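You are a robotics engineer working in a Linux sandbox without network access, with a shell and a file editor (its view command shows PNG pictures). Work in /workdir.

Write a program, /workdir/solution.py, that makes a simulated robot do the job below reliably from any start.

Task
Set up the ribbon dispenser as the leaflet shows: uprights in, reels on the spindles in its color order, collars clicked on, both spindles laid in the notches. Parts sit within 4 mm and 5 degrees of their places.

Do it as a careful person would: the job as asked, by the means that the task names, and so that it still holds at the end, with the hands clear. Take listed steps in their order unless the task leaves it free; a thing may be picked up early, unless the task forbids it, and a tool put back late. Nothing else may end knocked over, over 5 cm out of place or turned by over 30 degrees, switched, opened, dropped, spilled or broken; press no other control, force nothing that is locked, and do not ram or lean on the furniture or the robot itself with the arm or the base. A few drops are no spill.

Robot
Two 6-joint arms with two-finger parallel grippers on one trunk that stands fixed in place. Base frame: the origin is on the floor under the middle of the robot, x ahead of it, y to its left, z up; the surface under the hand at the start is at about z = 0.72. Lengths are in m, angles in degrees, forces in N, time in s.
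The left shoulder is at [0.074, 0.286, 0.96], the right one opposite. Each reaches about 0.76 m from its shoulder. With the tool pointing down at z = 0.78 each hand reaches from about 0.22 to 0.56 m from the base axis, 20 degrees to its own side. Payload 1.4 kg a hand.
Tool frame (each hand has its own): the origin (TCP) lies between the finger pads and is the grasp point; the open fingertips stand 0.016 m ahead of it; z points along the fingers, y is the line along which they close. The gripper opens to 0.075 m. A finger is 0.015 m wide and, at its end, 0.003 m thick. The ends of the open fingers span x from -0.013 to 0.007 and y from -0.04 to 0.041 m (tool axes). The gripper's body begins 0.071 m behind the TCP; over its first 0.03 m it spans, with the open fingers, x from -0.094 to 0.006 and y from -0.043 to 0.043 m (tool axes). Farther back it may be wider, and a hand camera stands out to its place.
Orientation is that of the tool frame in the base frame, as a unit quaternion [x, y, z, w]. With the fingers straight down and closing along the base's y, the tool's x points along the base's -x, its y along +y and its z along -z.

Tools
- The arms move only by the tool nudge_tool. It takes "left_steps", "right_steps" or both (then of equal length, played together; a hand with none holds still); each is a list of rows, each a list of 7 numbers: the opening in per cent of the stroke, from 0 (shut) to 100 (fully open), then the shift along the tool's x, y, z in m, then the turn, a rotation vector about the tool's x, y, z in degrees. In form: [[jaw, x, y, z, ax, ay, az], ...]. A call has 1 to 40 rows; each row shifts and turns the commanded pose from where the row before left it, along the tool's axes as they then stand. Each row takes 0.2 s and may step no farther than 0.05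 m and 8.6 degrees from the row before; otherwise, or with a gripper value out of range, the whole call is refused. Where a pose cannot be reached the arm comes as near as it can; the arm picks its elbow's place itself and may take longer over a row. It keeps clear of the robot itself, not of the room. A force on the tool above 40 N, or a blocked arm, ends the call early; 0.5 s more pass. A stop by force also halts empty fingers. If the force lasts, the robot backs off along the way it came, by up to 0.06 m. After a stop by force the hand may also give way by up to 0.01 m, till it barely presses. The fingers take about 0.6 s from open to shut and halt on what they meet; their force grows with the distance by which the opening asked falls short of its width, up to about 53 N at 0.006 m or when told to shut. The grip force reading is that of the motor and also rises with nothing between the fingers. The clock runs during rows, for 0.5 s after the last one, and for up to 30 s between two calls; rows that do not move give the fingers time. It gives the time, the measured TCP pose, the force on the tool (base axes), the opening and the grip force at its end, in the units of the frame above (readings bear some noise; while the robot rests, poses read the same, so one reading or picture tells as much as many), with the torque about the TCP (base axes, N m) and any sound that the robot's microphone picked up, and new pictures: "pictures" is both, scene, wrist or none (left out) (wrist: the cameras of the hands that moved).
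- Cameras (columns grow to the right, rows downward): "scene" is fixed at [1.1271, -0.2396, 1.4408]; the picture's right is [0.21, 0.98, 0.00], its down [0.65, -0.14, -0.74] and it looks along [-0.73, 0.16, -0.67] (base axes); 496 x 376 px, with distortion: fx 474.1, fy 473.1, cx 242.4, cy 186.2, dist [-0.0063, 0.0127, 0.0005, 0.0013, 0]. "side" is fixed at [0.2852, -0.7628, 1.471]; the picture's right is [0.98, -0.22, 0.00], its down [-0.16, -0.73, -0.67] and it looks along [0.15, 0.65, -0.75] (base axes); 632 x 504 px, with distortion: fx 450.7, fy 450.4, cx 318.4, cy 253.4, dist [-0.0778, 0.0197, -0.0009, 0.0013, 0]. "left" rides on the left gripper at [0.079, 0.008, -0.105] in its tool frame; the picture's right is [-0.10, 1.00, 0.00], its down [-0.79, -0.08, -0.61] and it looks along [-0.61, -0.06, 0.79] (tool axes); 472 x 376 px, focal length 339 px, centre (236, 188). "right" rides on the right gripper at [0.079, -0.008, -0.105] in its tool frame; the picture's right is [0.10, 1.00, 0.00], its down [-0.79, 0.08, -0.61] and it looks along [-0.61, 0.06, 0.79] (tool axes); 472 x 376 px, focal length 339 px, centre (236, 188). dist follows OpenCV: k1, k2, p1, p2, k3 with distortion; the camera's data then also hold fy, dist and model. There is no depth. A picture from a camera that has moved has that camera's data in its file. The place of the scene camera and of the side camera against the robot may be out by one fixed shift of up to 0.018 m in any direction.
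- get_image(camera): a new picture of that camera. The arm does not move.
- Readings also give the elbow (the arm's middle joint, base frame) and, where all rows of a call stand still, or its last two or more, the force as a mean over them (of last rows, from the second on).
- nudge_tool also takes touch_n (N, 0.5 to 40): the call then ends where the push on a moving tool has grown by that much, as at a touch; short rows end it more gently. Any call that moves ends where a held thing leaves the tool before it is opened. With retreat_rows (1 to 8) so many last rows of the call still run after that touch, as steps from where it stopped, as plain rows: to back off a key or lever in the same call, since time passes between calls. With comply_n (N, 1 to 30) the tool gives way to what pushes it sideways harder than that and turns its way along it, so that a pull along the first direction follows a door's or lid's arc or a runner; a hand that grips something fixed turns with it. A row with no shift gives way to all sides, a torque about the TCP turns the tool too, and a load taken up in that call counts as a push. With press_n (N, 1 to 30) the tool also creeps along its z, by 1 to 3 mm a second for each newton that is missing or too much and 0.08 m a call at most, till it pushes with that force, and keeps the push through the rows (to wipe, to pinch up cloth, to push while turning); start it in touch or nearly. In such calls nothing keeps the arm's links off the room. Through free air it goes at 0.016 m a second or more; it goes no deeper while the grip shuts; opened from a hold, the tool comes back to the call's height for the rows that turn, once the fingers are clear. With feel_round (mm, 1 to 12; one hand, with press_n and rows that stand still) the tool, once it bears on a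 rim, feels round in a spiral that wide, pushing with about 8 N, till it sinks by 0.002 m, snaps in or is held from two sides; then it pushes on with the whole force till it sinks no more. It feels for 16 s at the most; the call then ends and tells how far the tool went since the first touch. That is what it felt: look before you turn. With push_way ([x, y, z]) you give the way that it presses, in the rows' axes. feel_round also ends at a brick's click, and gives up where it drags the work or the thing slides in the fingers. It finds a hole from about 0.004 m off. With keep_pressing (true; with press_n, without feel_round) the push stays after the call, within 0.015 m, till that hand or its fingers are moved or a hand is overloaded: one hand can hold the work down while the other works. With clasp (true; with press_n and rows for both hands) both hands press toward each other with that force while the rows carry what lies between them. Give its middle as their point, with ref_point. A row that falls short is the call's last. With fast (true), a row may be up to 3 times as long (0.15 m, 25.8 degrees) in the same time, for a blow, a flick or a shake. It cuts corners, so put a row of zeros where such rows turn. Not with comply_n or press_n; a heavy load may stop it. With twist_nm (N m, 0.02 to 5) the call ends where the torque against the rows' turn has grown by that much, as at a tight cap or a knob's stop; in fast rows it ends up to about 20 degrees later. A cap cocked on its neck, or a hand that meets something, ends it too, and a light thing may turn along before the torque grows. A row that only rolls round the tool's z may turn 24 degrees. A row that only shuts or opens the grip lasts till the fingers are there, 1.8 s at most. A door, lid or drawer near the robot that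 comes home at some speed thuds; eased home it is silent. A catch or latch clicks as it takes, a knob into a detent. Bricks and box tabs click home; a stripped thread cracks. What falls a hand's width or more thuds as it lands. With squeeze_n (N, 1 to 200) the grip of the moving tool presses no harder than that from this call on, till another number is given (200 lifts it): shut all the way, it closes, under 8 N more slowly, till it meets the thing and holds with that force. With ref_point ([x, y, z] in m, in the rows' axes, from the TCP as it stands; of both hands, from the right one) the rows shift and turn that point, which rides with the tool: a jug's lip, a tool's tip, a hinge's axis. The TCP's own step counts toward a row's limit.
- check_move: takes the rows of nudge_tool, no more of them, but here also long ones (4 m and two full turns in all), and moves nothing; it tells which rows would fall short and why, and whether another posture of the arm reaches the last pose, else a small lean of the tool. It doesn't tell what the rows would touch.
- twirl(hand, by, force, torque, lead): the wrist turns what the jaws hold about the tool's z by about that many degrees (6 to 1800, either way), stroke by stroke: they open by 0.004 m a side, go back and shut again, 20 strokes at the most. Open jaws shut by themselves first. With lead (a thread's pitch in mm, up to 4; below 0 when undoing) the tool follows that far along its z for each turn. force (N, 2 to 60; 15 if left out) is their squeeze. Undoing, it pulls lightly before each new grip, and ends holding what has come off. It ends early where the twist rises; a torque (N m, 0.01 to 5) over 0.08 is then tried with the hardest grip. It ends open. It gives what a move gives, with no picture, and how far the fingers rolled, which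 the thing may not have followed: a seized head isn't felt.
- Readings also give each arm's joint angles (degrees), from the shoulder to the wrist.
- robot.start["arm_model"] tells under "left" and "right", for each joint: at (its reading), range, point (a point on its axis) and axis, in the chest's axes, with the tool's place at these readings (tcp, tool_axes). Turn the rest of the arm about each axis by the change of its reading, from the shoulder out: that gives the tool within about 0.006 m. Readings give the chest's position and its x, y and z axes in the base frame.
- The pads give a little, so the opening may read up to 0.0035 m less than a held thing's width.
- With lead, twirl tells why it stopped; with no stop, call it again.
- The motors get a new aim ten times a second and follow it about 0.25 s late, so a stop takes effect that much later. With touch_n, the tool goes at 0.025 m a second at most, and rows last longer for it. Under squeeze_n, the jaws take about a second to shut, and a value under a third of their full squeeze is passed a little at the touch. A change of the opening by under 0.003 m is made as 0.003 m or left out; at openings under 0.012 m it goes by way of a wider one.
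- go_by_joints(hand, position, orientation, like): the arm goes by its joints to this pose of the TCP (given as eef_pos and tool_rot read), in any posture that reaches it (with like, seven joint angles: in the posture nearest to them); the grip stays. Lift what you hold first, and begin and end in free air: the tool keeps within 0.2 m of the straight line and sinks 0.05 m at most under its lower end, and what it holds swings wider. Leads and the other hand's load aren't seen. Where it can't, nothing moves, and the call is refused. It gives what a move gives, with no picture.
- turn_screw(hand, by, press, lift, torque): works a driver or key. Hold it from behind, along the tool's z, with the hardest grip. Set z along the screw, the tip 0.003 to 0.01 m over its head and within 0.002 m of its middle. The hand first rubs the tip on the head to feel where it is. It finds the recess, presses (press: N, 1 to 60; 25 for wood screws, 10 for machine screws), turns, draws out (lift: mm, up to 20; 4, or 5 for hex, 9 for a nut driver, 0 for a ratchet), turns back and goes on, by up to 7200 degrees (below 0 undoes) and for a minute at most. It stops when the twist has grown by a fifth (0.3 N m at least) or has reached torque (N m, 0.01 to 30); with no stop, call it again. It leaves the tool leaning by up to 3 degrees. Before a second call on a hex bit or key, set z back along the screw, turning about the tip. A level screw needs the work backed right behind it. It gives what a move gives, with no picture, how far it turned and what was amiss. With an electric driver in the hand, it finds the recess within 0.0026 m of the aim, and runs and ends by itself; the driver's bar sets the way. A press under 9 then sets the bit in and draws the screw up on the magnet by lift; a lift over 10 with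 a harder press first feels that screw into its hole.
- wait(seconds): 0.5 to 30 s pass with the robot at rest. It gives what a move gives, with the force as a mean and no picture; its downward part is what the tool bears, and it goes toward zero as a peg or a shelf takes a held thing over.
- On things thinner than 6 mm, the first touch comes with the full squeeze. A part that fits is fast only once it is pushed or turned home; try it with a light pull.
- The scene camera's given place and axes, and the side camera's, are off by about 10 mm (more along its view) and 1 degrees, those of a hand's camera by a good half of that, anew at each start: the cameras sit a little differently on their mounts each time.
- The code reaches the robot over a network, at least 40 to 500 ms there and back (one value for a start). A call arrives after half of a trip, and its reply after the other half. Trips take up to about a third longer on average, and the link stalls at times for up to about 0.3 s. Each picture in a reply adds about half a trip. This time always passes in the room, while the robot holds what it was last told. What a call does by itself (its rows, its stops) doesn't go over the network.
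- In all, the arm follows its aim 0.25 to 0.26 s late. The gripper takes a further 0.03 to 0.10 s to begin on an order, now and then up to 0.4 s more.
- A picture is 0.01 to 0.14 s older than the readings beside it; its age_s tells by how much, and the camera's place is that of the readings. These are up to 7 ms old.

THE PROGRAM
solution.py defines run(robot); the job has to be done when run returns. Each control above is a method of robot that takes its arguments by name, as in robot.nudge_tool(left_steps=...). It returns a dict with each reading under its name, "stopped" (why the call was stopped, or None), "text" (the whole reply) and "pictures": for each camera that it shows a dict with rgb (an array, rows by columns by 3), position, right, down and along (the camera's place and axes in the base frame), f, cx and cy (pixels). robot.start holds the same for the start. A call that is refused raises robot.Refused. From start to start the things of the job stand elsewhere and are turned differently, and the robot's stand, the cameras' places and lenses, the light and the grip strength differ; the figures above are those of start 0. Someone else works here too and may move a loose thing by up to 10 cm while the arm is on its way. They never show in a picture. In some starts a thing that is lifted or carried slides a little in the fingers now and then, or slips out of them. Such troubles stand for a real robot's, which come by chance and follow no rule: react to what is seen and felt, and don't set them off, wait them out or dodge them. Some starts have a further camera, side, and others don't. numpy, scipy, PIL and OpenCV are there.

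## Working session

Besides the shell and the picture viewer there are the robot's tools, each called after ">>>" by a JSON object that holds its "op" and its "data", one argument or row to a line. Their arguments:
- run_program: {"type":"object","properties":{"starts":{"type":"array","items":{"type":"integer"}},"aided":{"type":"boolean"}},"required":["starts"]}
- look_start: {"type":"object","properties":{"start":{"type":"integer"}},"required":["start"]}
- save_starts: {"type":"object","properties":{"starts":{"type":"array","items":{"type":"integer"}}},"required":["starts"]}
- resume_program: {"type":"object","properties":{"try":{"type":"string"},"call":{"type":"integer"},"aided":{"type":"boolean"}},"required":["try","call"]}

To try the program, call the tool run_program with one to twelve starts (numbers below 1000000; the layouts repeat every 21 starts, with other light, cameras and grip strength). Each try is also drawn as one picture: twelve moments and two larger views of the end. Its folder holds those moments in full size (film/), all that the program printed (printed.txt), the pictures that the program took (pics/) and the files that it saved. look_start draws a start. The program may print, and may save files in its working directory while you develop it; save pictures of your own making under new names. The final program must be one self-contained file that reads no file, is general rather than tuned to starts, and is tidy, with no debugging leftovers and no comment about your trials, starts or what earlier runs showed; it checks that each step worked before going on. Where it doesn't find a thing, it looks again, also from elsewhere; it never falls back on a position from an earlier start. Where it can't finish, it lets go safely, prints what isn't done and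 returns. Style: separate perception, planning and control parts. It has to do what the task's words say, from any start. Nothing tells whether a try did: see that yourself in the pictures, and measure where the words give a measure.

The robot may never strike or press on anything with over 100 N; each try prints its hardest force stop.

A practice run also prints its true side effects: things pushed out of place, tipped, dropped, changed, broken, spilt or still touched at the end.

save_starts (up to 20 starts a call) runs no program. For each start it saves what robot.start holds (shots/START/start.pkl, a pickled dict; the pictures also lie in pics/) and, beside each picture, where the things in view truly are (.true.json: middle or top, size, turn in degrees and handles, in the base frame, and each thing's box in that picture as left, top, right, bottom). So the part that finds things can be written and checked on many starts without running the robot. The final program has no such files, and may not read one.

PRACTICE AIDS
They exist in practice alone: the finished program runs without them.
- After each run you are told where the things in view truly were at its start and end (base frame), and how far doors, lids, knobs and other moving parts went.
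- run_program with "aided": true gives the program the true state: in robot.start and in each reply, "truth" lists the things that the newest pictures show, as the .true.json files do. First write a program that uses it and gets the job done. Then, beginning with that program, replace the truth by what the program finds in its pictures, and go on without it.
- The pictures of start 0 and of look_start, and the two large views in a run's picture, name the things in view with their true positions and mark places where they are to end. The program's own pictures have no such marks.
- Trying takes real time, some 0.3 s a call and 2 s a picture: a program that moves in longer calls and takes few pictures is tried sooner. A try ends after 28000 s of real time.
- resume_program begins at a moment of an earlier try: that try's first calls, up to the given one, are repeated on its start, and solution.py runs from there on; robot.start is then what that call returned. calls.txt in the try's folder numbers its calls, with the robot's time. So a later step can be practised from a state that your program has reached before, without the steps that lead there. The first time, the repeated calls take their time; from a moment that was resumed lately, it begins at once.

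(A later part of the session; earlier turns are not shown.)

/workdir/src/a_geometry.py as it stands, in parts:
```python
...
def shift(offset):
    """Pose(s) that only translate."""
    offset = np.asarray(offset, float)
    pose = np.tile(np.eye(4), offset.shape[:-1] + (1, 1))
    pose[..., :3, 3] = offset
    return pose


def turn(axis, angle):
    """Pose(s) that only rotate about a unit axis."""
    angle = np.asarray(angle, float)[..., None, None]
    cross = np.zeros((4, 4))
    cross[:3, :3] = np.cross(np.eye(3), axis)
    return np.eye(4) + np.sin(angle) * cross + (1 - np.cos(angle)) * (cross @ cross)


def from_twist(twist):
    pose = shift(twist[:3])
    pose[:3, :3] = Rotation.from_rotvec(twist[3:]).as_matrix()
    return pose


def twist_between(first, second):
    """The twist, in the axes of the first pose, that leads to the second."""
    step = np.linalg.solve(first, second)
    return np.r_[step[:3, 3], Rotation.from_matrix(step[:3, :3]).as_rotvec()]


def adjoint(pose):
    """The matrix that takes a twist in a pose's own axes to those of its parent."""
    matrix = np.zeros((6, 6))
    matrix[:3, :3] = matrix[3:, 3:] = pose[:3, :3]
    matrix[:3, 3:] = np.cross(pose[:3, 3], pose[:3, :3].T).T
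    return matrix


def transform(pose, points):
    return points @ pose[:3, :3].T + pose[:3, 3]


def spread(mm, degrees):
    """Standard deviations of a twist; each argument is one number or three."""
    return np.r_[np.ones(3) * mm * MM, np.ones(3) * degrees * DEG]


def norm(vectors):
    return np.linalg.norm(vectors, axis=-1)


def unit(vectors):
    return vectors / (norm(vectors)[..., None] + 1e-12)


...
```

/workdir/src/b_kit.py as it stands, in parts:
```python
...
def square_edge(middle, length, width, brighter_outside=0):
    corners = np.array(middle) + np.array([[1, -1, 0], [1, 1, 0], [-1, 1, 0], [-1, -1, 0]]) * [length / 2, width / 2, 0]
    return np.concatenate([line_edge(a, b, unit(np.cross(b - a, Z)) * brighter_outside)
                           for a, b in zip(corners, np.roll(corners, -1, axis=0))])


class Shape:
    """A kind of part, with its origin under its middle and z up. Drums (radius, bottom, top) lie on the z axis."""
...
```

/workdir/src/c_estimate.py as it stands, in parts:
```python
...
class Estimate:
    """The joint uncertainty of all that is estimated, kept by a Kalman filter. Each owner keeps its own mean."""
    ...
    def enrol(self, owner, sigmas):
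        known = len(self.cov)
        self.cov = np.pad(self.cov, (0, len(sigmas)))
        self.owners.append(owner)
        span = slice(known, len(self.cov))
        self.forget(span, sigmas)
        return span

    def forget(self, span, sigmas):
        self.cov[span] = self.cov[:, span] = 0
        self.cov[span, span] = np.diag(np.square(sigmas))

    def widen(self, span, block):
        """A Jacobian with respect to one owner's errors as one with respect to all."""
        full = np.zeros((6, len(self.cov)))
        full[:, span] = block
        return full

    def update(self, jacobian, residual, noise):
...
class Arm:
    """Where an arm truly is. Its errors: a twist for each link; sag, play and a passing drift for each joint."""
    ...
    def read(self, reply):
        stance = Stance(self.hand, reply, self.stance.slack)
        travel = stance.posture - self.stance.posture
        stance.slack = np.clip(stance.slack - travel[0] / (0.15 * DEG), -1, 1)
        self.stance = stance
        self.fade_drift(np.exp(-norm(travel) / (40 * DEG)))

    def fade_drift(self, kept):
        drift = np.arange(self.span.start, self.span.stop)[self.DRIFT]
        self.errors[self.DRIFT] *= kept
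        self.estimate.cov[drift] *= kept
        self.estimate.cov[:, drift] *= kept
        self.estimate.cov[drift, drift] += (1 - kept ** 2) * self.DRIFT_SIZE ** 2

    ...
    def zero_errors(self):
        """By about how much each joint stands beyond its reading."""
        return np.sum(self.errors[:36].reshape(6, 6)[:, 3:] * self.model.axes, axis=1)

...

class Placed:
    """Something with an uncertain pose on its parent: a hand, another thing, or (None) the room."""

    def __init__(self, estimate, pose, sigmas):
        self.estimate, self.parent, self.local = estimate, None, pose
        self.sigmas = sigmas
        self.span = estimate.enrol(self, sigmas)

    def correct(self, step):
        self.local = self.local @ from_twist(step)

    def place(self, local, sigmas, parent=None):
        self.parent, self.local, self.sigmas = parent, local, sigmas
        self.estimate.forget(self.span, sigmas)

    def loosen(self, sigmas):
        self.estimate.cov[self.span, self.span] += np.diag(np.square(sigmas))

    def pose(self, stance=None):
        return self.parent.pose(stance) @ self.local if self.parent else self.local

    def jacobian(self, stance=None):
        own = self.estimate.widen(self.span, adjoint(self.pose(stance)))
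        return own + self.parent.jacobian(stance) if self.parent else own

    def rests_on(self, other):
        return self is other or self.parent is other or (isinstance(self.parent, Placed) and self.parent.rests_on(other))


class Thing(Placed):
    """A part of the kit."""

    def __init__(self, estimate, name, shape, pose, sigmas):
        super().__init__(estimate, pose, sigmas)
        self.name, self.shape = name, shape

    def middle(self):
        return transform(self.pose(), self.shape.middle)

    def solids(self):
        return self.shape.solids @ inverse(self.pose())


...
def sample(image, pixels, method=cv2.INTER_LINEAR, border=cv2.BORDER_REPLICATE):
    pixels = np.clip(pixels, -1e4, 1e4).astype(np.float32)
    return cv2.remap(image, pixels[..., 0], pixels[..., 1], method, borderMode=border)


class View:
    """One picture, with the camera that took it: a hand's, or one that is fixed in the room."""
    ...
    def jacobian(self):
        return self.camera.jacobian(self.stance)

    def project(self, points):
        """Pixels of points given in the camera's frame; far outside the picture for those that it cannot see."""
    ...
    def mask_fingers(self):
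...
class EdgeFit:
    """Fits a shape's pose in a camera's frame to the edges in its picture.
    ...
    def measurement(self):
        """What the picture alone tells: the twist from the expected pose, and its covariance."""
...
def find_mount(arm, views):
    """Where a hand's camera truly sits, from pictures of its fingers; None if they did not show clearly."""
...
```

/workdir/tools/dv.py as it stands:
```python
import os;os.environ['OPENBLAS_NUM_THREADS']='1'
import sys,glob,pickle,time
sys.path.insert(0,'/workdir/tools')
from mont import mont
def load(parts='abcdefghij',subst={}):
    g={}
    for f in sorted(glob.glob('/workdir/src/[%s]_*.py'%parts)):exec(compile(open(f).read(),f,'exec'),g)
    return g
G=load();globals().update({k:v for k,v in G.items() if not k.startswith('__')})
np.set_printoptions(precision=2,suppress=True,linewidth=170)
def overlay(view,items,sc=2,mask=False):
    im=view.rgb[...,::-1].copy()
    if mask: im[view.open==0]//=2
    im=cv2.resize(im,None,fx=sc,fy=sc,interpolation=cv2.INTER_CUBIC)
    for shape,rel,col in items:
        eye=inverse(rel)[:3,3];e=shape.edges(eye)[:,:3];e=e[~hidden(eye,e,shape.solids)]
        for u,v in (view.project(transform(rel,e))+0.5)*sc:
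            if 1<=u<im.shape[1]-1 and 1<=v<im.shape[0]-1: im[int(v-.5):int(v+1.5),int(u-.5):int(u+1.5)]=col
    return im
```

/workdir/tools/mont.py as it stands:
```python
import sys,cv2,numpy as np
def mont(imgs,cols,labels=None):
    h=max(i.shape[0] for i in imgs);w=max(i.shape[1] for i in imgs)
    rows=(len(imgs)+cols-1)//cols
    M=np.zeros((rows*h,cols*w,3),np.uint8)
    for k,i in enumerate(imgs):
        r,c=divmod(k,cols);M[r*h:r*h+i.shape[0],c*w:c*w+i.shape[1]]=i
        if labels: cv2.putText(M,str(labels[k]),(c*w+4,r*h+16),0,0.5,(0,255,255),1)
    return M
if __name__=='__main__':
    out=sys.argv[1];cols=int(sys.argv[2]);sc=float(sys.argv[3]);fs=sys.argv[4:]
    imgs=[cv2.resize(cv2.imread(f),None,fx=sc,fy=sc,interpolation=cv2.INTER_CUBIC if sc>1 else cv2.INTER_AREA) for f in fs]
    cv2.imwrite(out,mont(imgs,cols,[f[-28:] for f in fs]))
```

View /workdir/v/a.jpg

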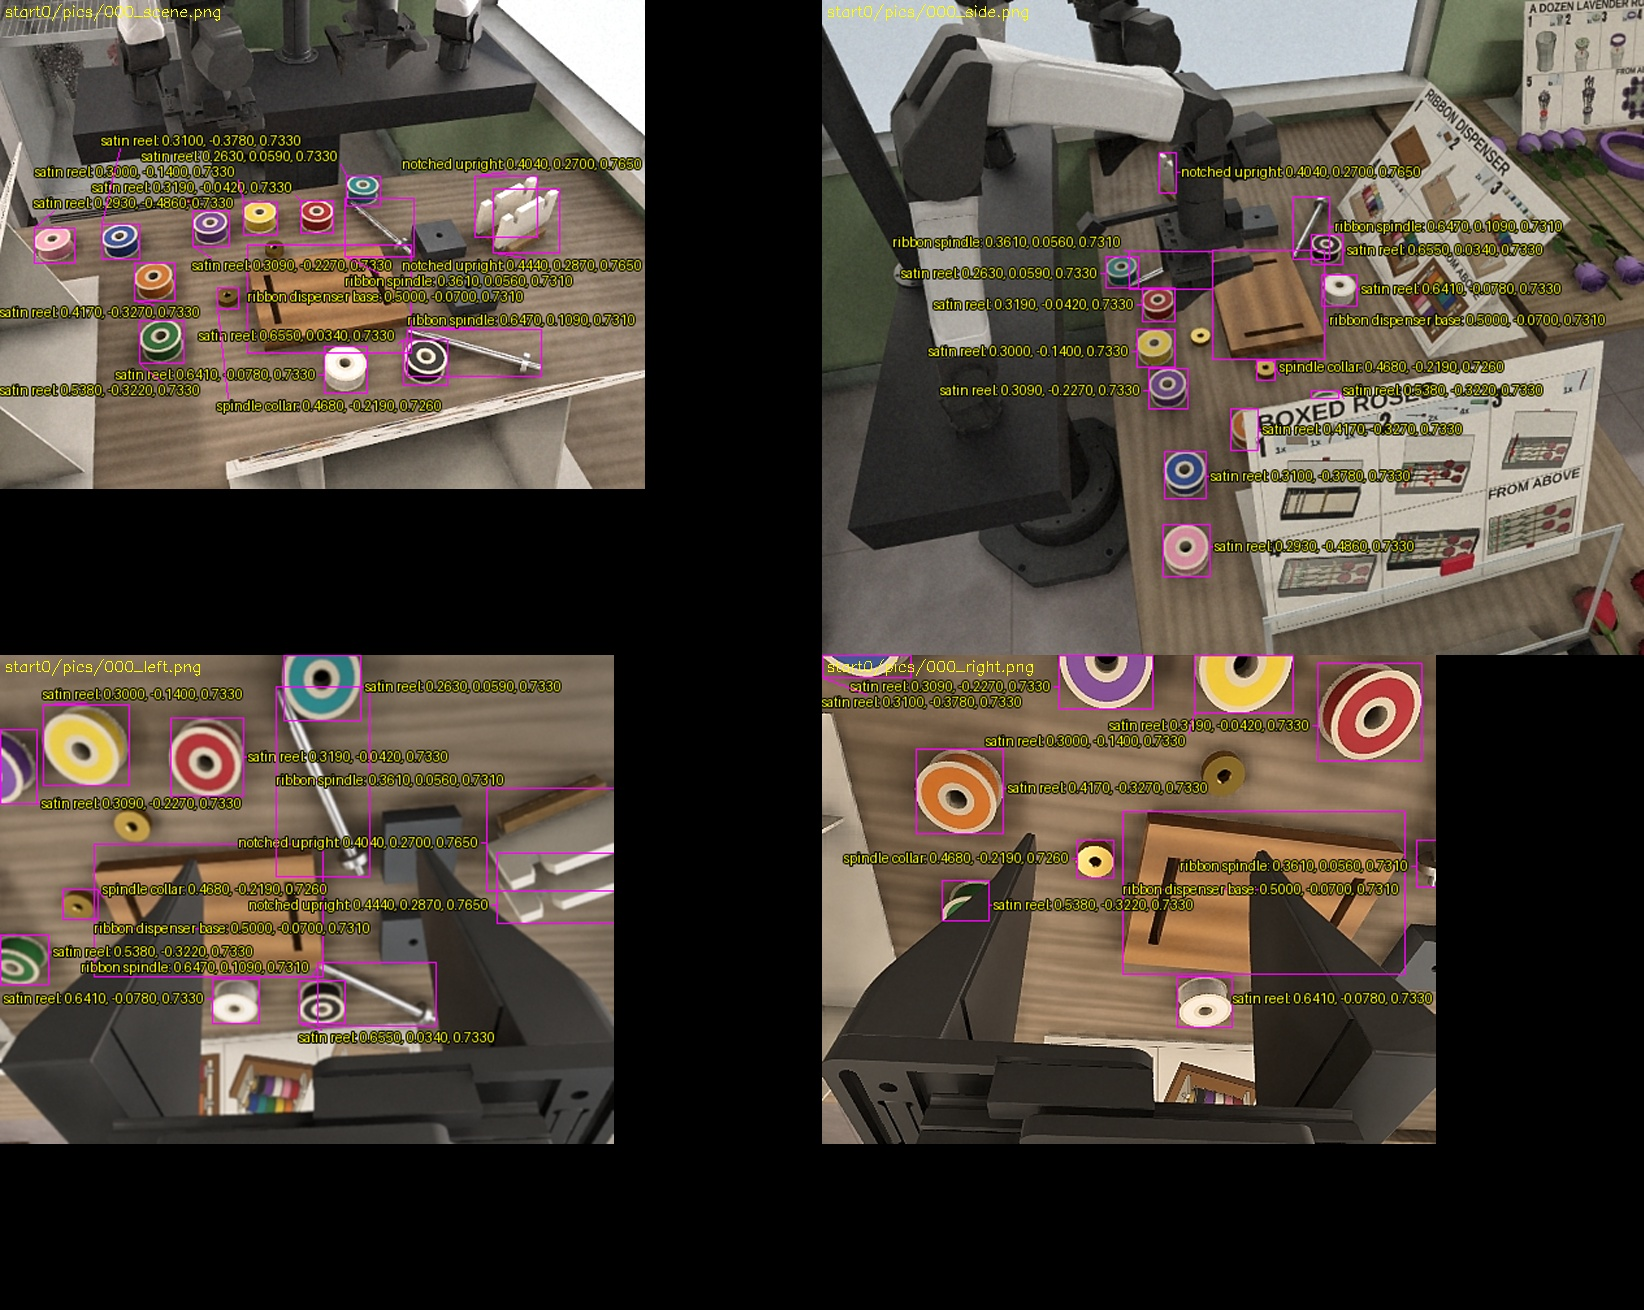

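View /workdir/v/b.jpg

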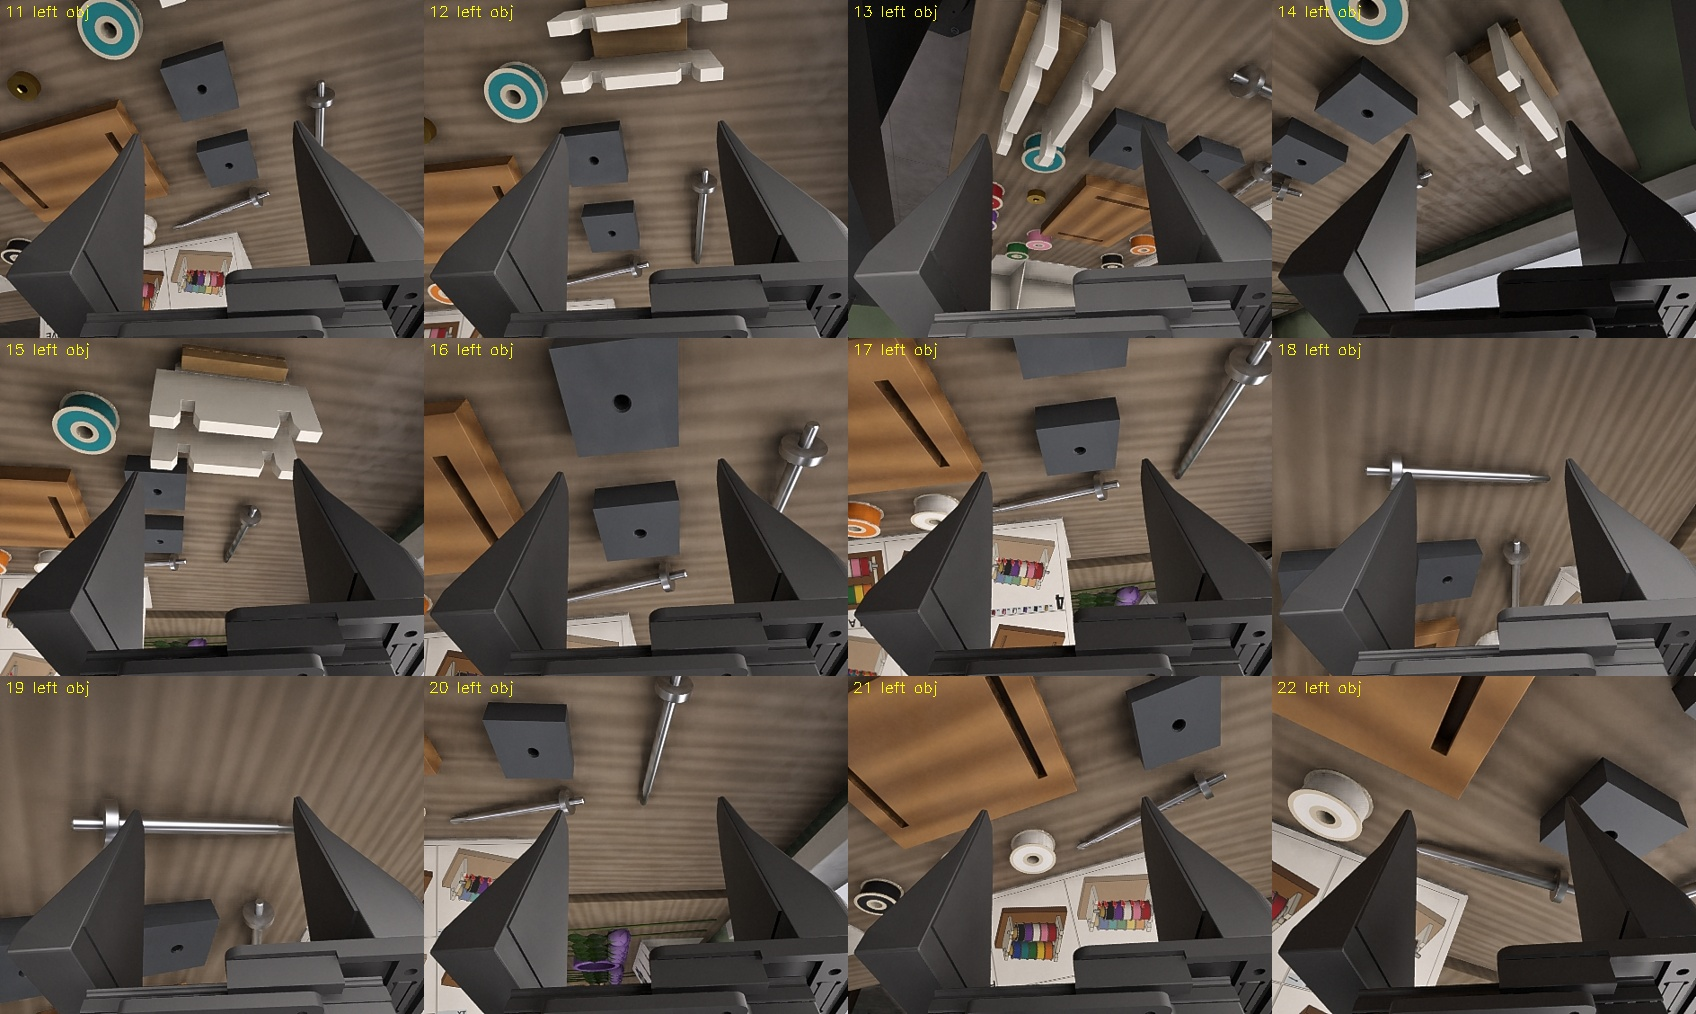

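View /workdir/runs/006_start3/film.png

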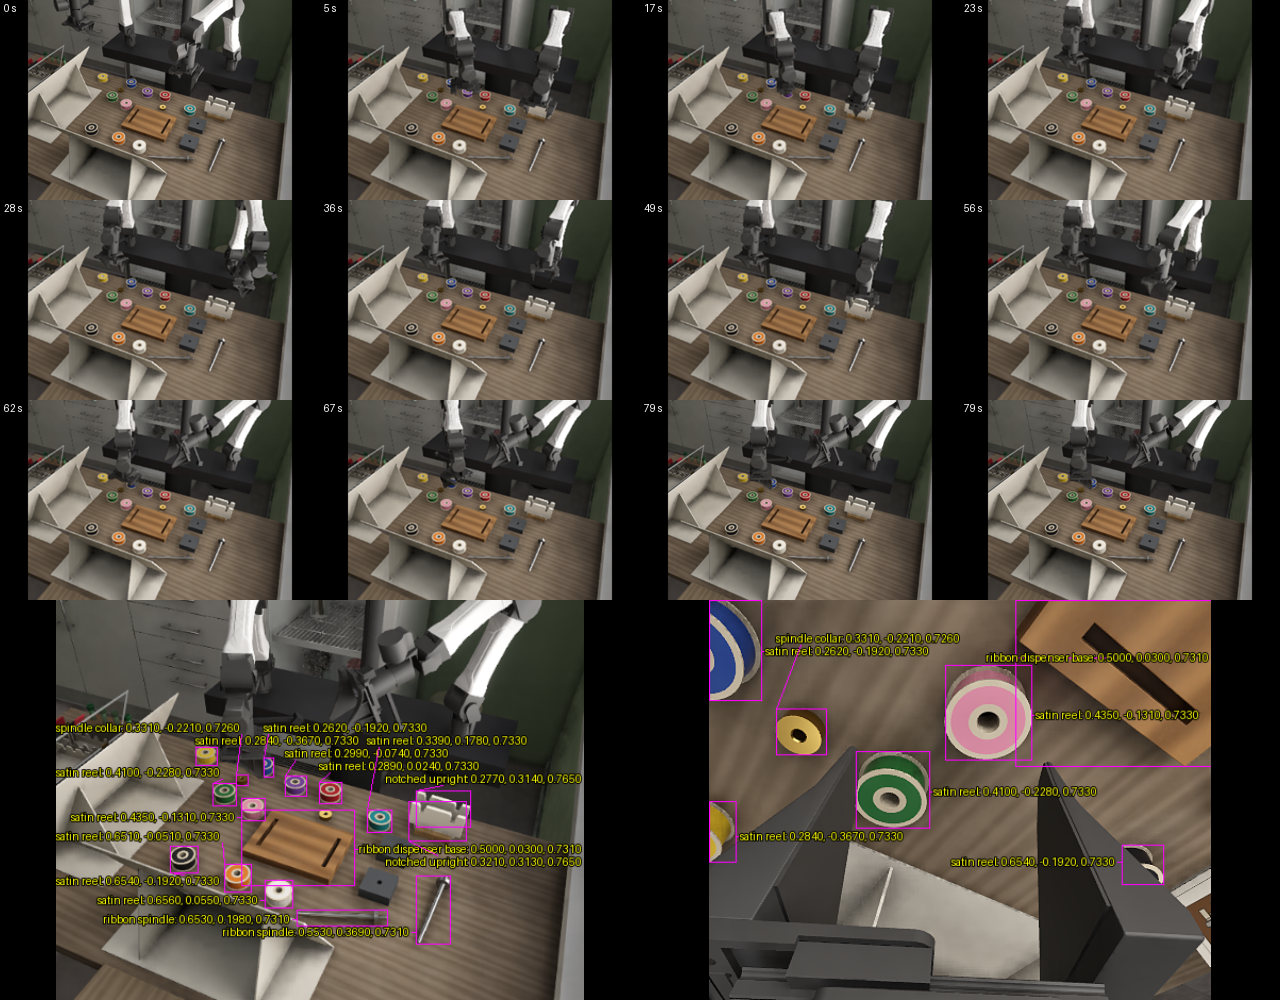

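```bash
cd /workdir && ls v; cat tools/leaf.py; python3 -c "
import pickle
L=pickle.load(open('runs/006_start3/log.pkl','rb'))
for t in L[0][2]['truth']: print(t)
print(L[11][2]['text'])
"
```

```text
a.jpg
a.png
b.jpg
c.jpg
import pickle,cv2,numpy as np,os,sys
sys.path.insert(0,'tools');from mont import mont
ims=[];lab=[]
for s in list(range(5))+[26]+list(range(6,21)):
    best=None
    for ss in (s,s+21):
      if not os.path.exists(f'shots/{ss}'):continue
      st=pickle.load(open(f'shots/{ss}/start.pkl','rb'))
      for c in ('scene','side'):
        p=st['pictures'].get(c)
        if p is None or p['position'][0]>0.5: continue
        d=np.array([0.8,-0.02,0.83])-p['position'];u=p['cx']+p['f']*(d@p['right'])/(d@p['along']);v=p['cy']+p['f']*(d@p['down'])/(d@p['along'])
        sc=p['f']/np.linalg.norm(d)
        if best is None or sc>best[0]: best=(sc,cv2.resize(cv2.getRectSubPix(p['rgb'][...,::-1].copy(),(int(sc*.45),int(sc*.45)),(u,v)),(260,260),interpolation=cv2.INTER_CUBIC))
    if best: ims.append(best[1]);lab.append(s)
cv2.imwrite('v/a.jpg',mont(ims,7,lab))
{'name': 'ribbon dispenser base', 'centre': [0.5, 0.03, 0.731], 'size': [0.22, 0.16, 0.022], 'yaw': -90.0, 'tilt': 0, 'foot_top_z': [0.72, 0.742]}
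{'name': 'notched upright', 'centre': [0.277, 0.314, 0.765], 'size': [0.13, 0.01, 0.078], 'yaw': -92.0, 'tilt': 0, 'foot_top_z': [0.726, 0.804]}
{'name': 'notched upright', 'centre': [0.321, 0.313, 0.765], 'size': [0.13, 0.01, 0.078], 'yaw': -92.0, 'tilt': 0, 'foot_top_z': [0.726, 0.804]}
{'name': 'ribbon spindle', 'centre': [0.553, 0.369, 0.731], 'size': [0.032, 0.032, 0.189], 'yaw': 87.0, 'tilt': 94, 'foot_top_z': [0.705, 0.756]}
{'name': 'satin reel', 'centre': [0.289, 0.024, 0.733], 'size': [0.058, 0.058, 0.026], 'yaw': -151.0, 'tilt': 0, 'foot_top_z': [0.72, 0.746]}
{'name': 'satin reel', 'centre': [0.435, -0.131, 0.733], 'size': [0.058, 0.058, 0.026], 'yaw': 175.0, 'tilt': 0, 'foot_top_z': [0.72, 0.746]}
{'name': 'satin reel', 'centre': [0.656, 0.055, 0.733], 'size': [0.058, 0.058, 0.026], 'yaw': -73.0, 'tilt': 0, 'foot_top_z': [0.72, 0.746]}
{'name': 'satin reel', 'centre': [0.299, -0.074, 0.733], 'size': [0.058, 0.058, 0.026], 'yaw': -17.0, 'tilt': 0, 'foot_top_z': [0.72, 0.746]}
{'name': 'satin reel', 'centre': [0.654, -0.192, 0.733], 'size': [0.058, 0.058, 0.026], 'yaw': 176.0, 'tilt': 0, 'foot_top_z': [0.72, 0.746]}
{'name': 'ribbon spindle', 'centre': [0.653, 0.198, 0.731], 'size': [0.032, 0.032, 0.189], 'yaw': 17.0, 'tilt': 94, 'foot_top_z': [0.705, 0.756]}
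{'name': 'satin reel', 'centre': [0.651, -0.051, 0.733], 'size': [0.058, 0.058, 0.026], 'yaw': 142.0, 'tilt': 0, 'foot_top_z': [0.72, 0.746]}
{'name': 'satin reel', 'centre': [0.284, -0.367, 0.733], 'size': [0.058, 0.058, 0.026], 'yaw': 157.0, 'tilt': 0, 'foot_top_z': [0.72, 0.746]}
{'name': 'satin reel', 'centre': [0.41, -0.228, 0.733], 'size': [0.058, 0.058, 0.026], 'yaw': -19.0, 'tilt': 0, 'foot_top_z': [0.72, 0.746]}
{'name': 'satin reel', 'centre': [0.339, 0.178, 0.733], 'size': [0.058, 0.058, 0.026], 'yaw': 173.0, 'tilt': 0, 'foot_top_z': [0.72, 0.746]}
{'name': 'satin reel', 'centre': [0.262, -0.192, 0.733], 'size': [0.058, 0.058, 0.026], 'yaw': -111.0, 'tilt': 0, 'foot_top_z': [0.72, 0.746]}
{'name': 'spindle collar', 'centre': [0.331, -0.221, 0.726], 'size': [0.032, 0.03, 0.012], 'yaw': -101.0, 'tilt': 0, 'foot_top_z': [0.72, 0.732]}
clock: 23.1
left_eef_pos: [0.3564, 0.2786, 0.9492]
left_tool_rot: [0.087, 0.996, -0.003, 0.001]
left_ft_force: [1.8, 0.4, -0.2]
left_wrist_torque: [0.0, -0.07, 0.01]
left_width: 0.0749
left_grip_force: 0.1
left_joint angles: [4.7, 15.2, 0.0, 94.3, 70.4, 89.7, -5.3]
left_elbow: [0.1489, 0.293, 1.2148]
right_eef_pos: [0.4, -0.1992, 0.9206]
right_tool_rot: [-0.003, 0.992, 0.0, 0.128]
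right_ft_force: [1.9, 0.6, -0.8]
right_wrist_torque: [0.0, 0.01, 0.04]
right_width: 0.0749
right_grip_force: 0.1
right_joint angles: [16.5, 15.3, 0.0, 99.9, 50.6, 94.1, 15.6]
right_elbow: [0.1459, -0.2749, 1.215]
left joints allow a turn about the tool's z of: [120.0, -130.0]
chest position: [-0.0001, 0.0003, 0.96]
chest axes: [[1.0, 0.0, 0.0], [0.0, 1.0, 0.0], [0.0, 0.0, 1.0]]
```

```bash
cd /workdir && python3 - <<'E'
import re
s=open('src/c_estimate.py').read()
a=s.index('class Placed:');b=s.index('class Thing(Placed):')
s=s[:a]+'''class Placed:
    """Something with an uncertain pose on its parent: a hand, another thing, or (None) the room."""

    def __init__(self, estimate, pose, sigmas):
        self.estimate, self.parent, self.local = estimate, None, pose
        self.sigmas = sigmas
        self.span = estimate.enrol(self, sigmas)

    def correct(self, step):
        self.local = self.local @ from_twist(step)

    def place(self, local, sigmas, parent=None):
        self.parent, self.local, self.sigmas = parent, local, sigmas
        self.estimate.forget(self.span, sigmas)

    def loosen(self, cov):
        self.estimate.cov[self.span, self.span] += cov

    def pose(self):
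        return self.parent.pose() @ self.local if self.parent else self.local

    def jacobian(self):
        own = self.estimate.widen(self.span, adjoint(self.pose()))
        return own + self.parent.jacobian() if self.parent else own

    def rests_on(self, other):
        return self is other or self.parent is other or (isinstance(self.parent, Placed) and self.parent.rests_on(other))


'''+s[b:]
s=s.replace('''        return self.camera.jacobian(self.stance)
''','''        return self.camera.jacobian(self.stance) if self.stance else self.camera.jacobian()
''')
open('src/c_estimate.py','w').write(s)
E
cat > tools/t3.py <<'E'
from dv import *
def tpose(t,shape):
    R=turn(Z,t['yaw']*DEG)@turn(X,t['tilt']*DEG)
    return shift(t['centre'])@R@shift(-t['size'][2]/2*Z)
L=pickle.load(open('/workdir/runs/006_start3/log.pkl','rb'));st=L[0][2]
est=Estimate();arms=[Arm(h,st,est) for h in HANDS];views=[]
for tag,k,r in L:
    for a in arms:a.read(r)
    for c,p in (r.get('pictures') or {}).items():
        if c in HANDS and tag in('start','obj') or (tag=='fing' and len(views)<4 and c in HANDS): views.append(View(p,arms[HANDS.index(c)],arms))
for a in arms: a.mount=find_mount(a,[v for v in views if v.camera is a])
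for v in views:v.mask_fingers()
SH={'base':BASE,'upright':UPRIGHT,'spindle':SPINDLE,'reel':REEL,'collar':COLLAR}
things=[]
for i,t in enumerate(st['truth']):
    sh=SH[t['name'].split()[-1]]
    if i==6:sh=WHITE_REEL
    things.append(Thing(est,sh.kind+str(i),sh,tpose(t,sh),spread([.3,.3,.05],[.05,.05,.3])))
def fit(view,thing):
    pose,cam=thing.pose(),view.pose();J=adjoint(inverse(pose))@(thing.jacobian()-view.jacobian())
    scr=np.concatenate([o.solids()@cam for o in things if o is not thing])
    return EdgeFit(view,thing.shape,inverse(cam)@pose,J@est.cov@J.T,scr),J
for rep in range(2):
  for i,v in enumerate(views):
    v.camera.fade_drift(0.2);out=[]
    for t in sorted(things,key=lambda t:norm(t.middle()-v.pose()[:3,3])):
        if t.shape.kind!='reel':continue
        f,J=fit(v,t)
        if f.amount>25:
            out.append('%s:%.2f'%(t.name,f.share))
            if f.share>0.6: est.update(J,*f.measurement())
    v.fixed=v.pose()
    if rep:print(i,v.camera.hand,out)
print([a.zero_errors()/DEG for a in arms])
pickle.dump([(v.rgb,v.fixed,v.open) for v in views],open('/workdir/tools/v3.pkl','wb'))
ims=[overlay(v,[(t.shape,inverse(v.fixed)@t.pose(),(0,255,0)) for t in things],2) for v in views]
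cv2.imwrite('/workdir/v/a.jpg',mont([ims[i] for i in (5,8,11,14)],2,list('abcd')))
E
cd tools && time python3 t3.py
```

```text
0 right ['reel11:0.98', 'reel12:0.98', 'reel5:0.95', 'reel10:0.92']
1 left ['reel13:0.99', 'reel5:0.85', 'reel6:0.77', 'reel8:0.88']
2 right ['reel6:0.81']
3 left ['reel6:0.81']
4 left ['reel13:0.97', 'reel6:0.79', 'reel8:0.86']
5 left ['reel13:0.98']
6 left ['reel13:0.89', 'reel4:0.75', 'reel5:0.89']
7 left ['reel13:0.99']
8 left ['reel13:0.89', 'reel6:0.81']
9 left []
10 left ['reel6:0.70', 'reel10:0.85']
11 left []
12 left []
13 left []
14 left ['reel6:0.92', 'reel8:0.86']
15 left ['reel6:0.87']
[array([ 0.  , -0.55, -0.13, -4.22,  0.22, -1.18]), array([ 0.07, -0.57, -0.12, -0.81,  0.24,  1.44])]
real	0m3.860s
user	0m3.667s
sys	0m0.144s
```

View /workdir/v/a.jpg

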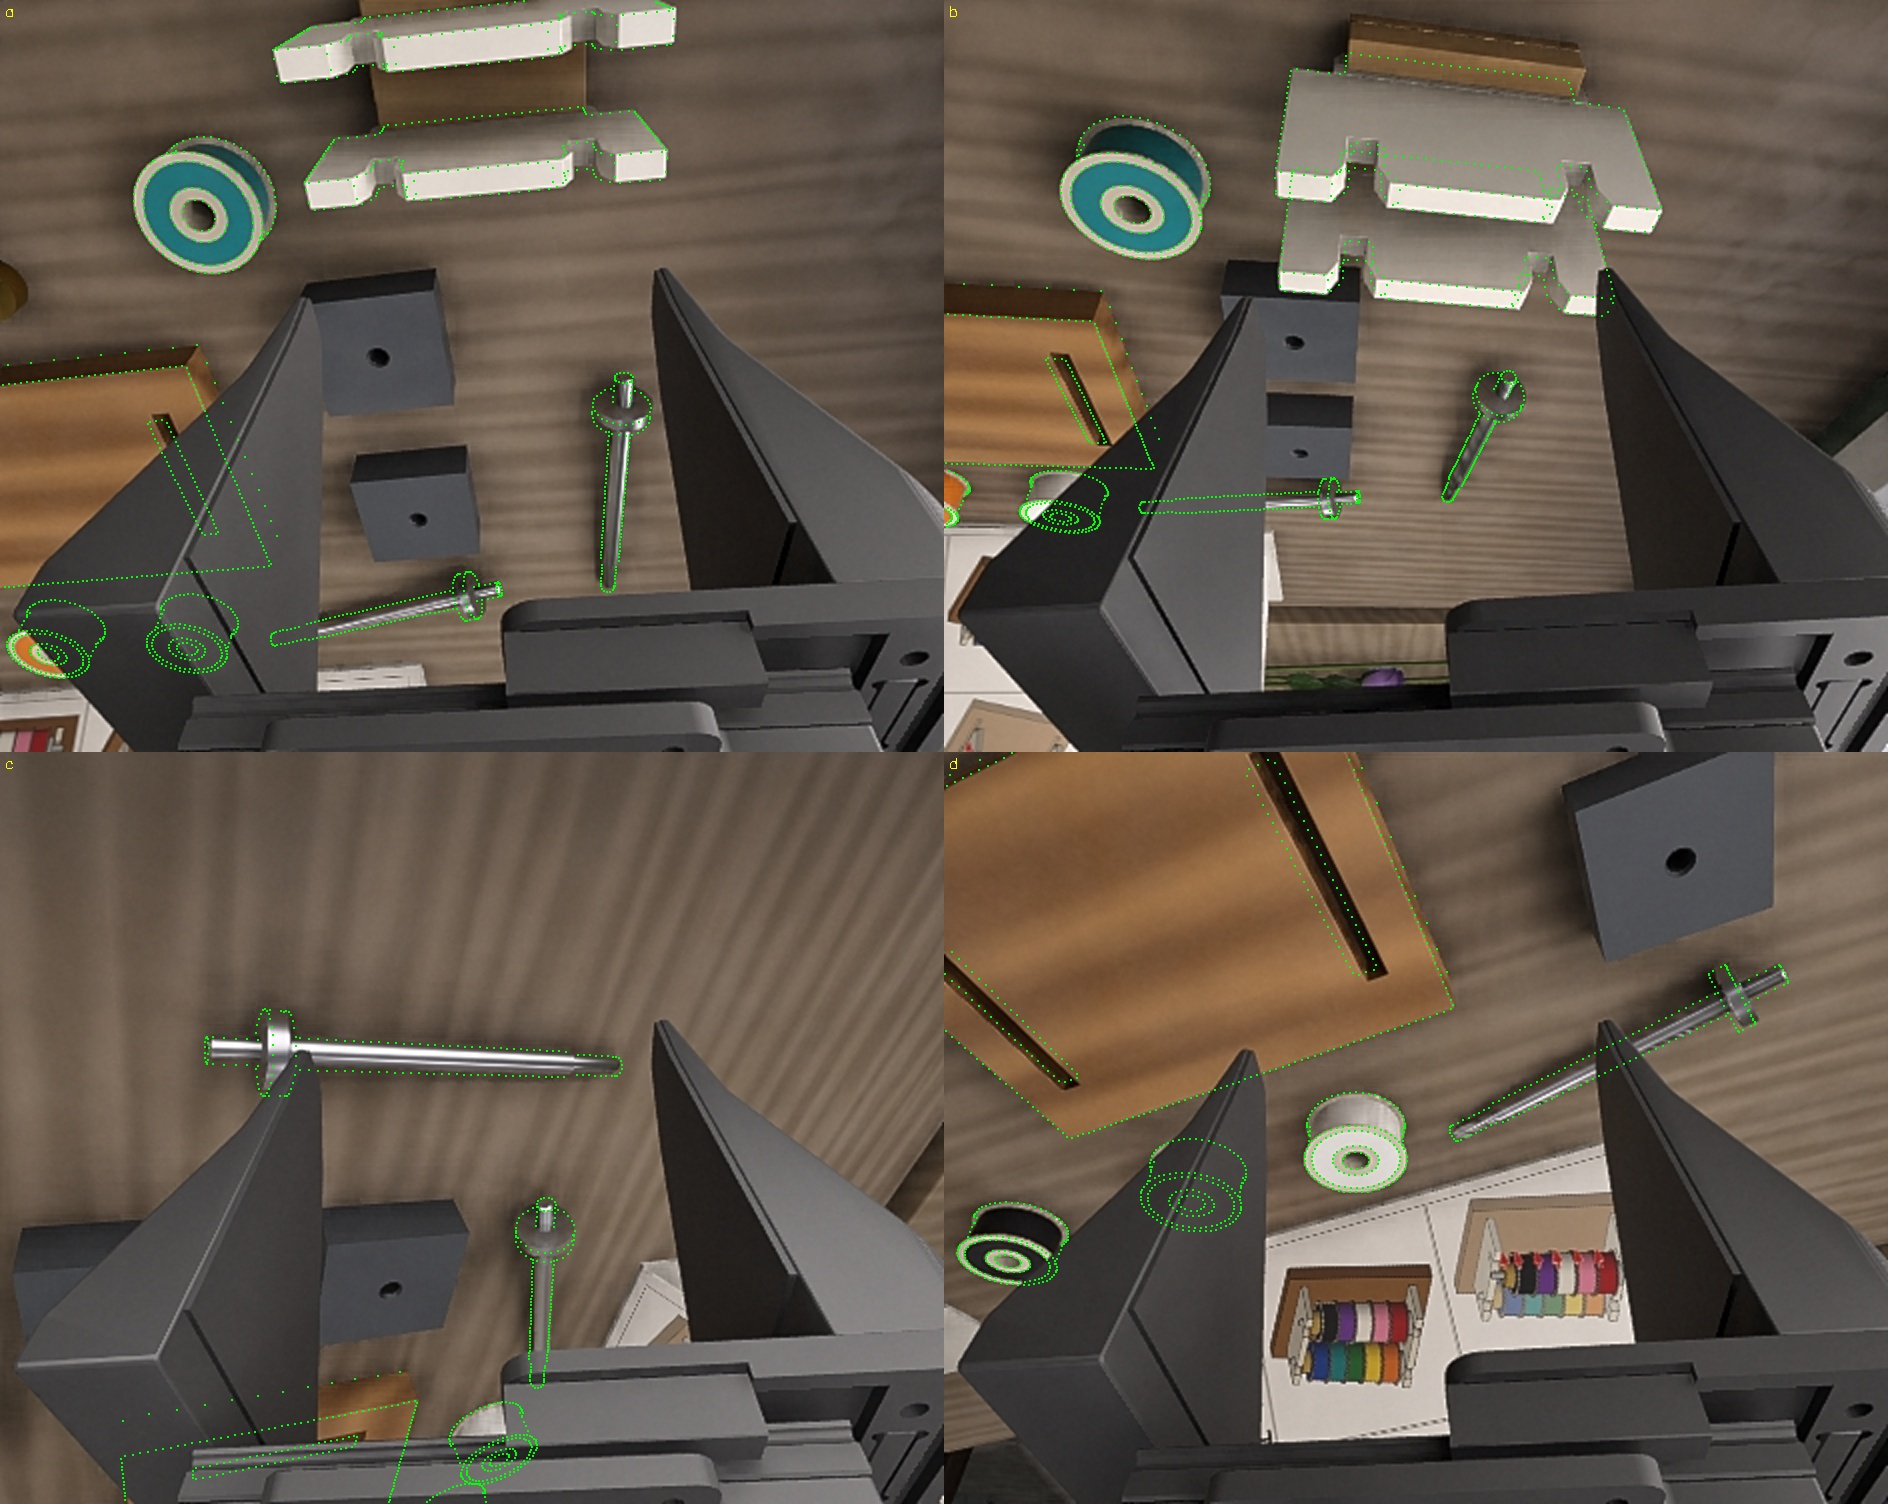

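```bash
cd /workdir/tools && cat > t4.py <<'E'
exec(open('t3.py').read().split('pickle.dump')[0].replace('if rep:print','if 0:print'))
OUT=Shape('b',[square_edge(BASE_HEIGHT*Z,.22,.16)],boxes=[((-.11,-.08,0),(.11,.08,.022))])
def rect(v,rel,o,ax,ay,xr,yr,ppm):
    xs=np.arange(xr[0],xr[1],1/ppm);ys=np.arange(yr[1],yr[0],-1/ppm)
    P=(np.array(o)+xs[None,:,None]*ax+ys[:,None,None]*ay)*MM
    im=sample(v.rgb,v.project(transform(rel,P)),cv2.INTER_CUBIC)[...,::-1].copy()
    im=(255*(im/255.)**0.7).astype(np.uint8)
    for x in range(int(np.ceil(xr[0]/5)*5),xr[1],5):
        for y in range(int(np.ceil(yr[0]/5)*5),yr[1],5):
            u,w=int((x-xr[0])*ppm),int((yr[1]-y)*ppm);cv2.circle(im,(u,w),1,(0,255,0),-1)
            if x%10==0 and y==int(np.ceil(yr[0]/5)*5):cv2.putText(im,str(x),(u-8,12),0,.4,(0,255,255))
            if y%10==0 and x==int(np.ceil(xr[0]/5)*5):cv2.putText(im,str(y),(2,w+4),0,.4,(0,255,255))
    return im
def rel(v,t,sh=None,s=spread([1.5,1.5,.5],[.2,.2,.6])):
    f=EdgeFit(v,sh or t.shape,inverse(v.fixed)@t.pose(),np.diag(s**2));print(t.name,f.share,twist_between(f.prior,f.pose)/spread(1,1));return f.pose
A=[]
for i in (14,10):
    A.append(rect(views[i],rel(views[i],things[0],OUT),[0,0,22],Y,-X,(-62,62),(72,98),7))
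A.append(rect(views[0],rel(views[0],things[0],OUT),[0,0,22],Y,X,(-62,62),(72,98),7))
A.append(rect(views[14],rel(views[14],things[0],OUT),[0,0,22],Y,X,(-62,62),(72,98),7))
v=views[8];r=rel(v,things[1]);y=5*np.sign(inverse(r)[1,3])
B=[rect(v,r,[0,y,0],X,Z,(-70,70),(-5,82),7)[:,:980],rect(v,r,[0,0,78],X,Y,(-70,70),(-8,9),7)]
C=[]
for i in (11,12):
    v=views[i];r=rel(v,things[3],s=spread(1,.5));e=unit(inverse(r)[:3,3]*[1,1,0]);C.append(rect(v,r,[0,0,0],Z,np.cross(e,Z),(-8,197),(-19,19),9))
def pad(l,ax):
    m=max(a.shape[1-ax] for a in l);return np.concatenate([np.pad(a,[(0,m-a.shape[0] if ax else 0),(0,0 if ax else m-a.shape[1]),(0,0)]) for a in l],ax)
cv2.imwrite('/workdir/v/a.jpg',pad([pad([pad(A,0),pad(B,0)],1)]+C,0))
E
python3 t4.py
```

```text
[array([ 0.  , -0.55, -0.13, -4.22,  0.22, -1.18]), array([ 0.07, -0.57, -0.12, -0.81,  0.24,  1.44])]
base0 0.9911224097471703 [-0.12  0.2  -0.37 -0.32 -0.13 -0.09]
base0 0.9870926071321756 [-0.02 -0.53 -0.09  0.02 -0.11  0.15]
base0 1.0 [ 0.66 -0.08 -0.08 -0.01  0.03 -0.13]
base0 0.9911224097471703 [-0.12  0.2  -0.37 -0.32 -0.13 -0.09]
upright1 0.5930608924325694 [-0.59 -0.01 -0.01  0.04  0.13 -0.05]
spindle3 0.5711376680391604 [-1.09  0.98 -1.8  -0.55 -0.11  0.  ]
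spindle3 0.6826165746041609 [-1.09  1.77 -1.39 -0.47 -0.02 -0.  ]
```

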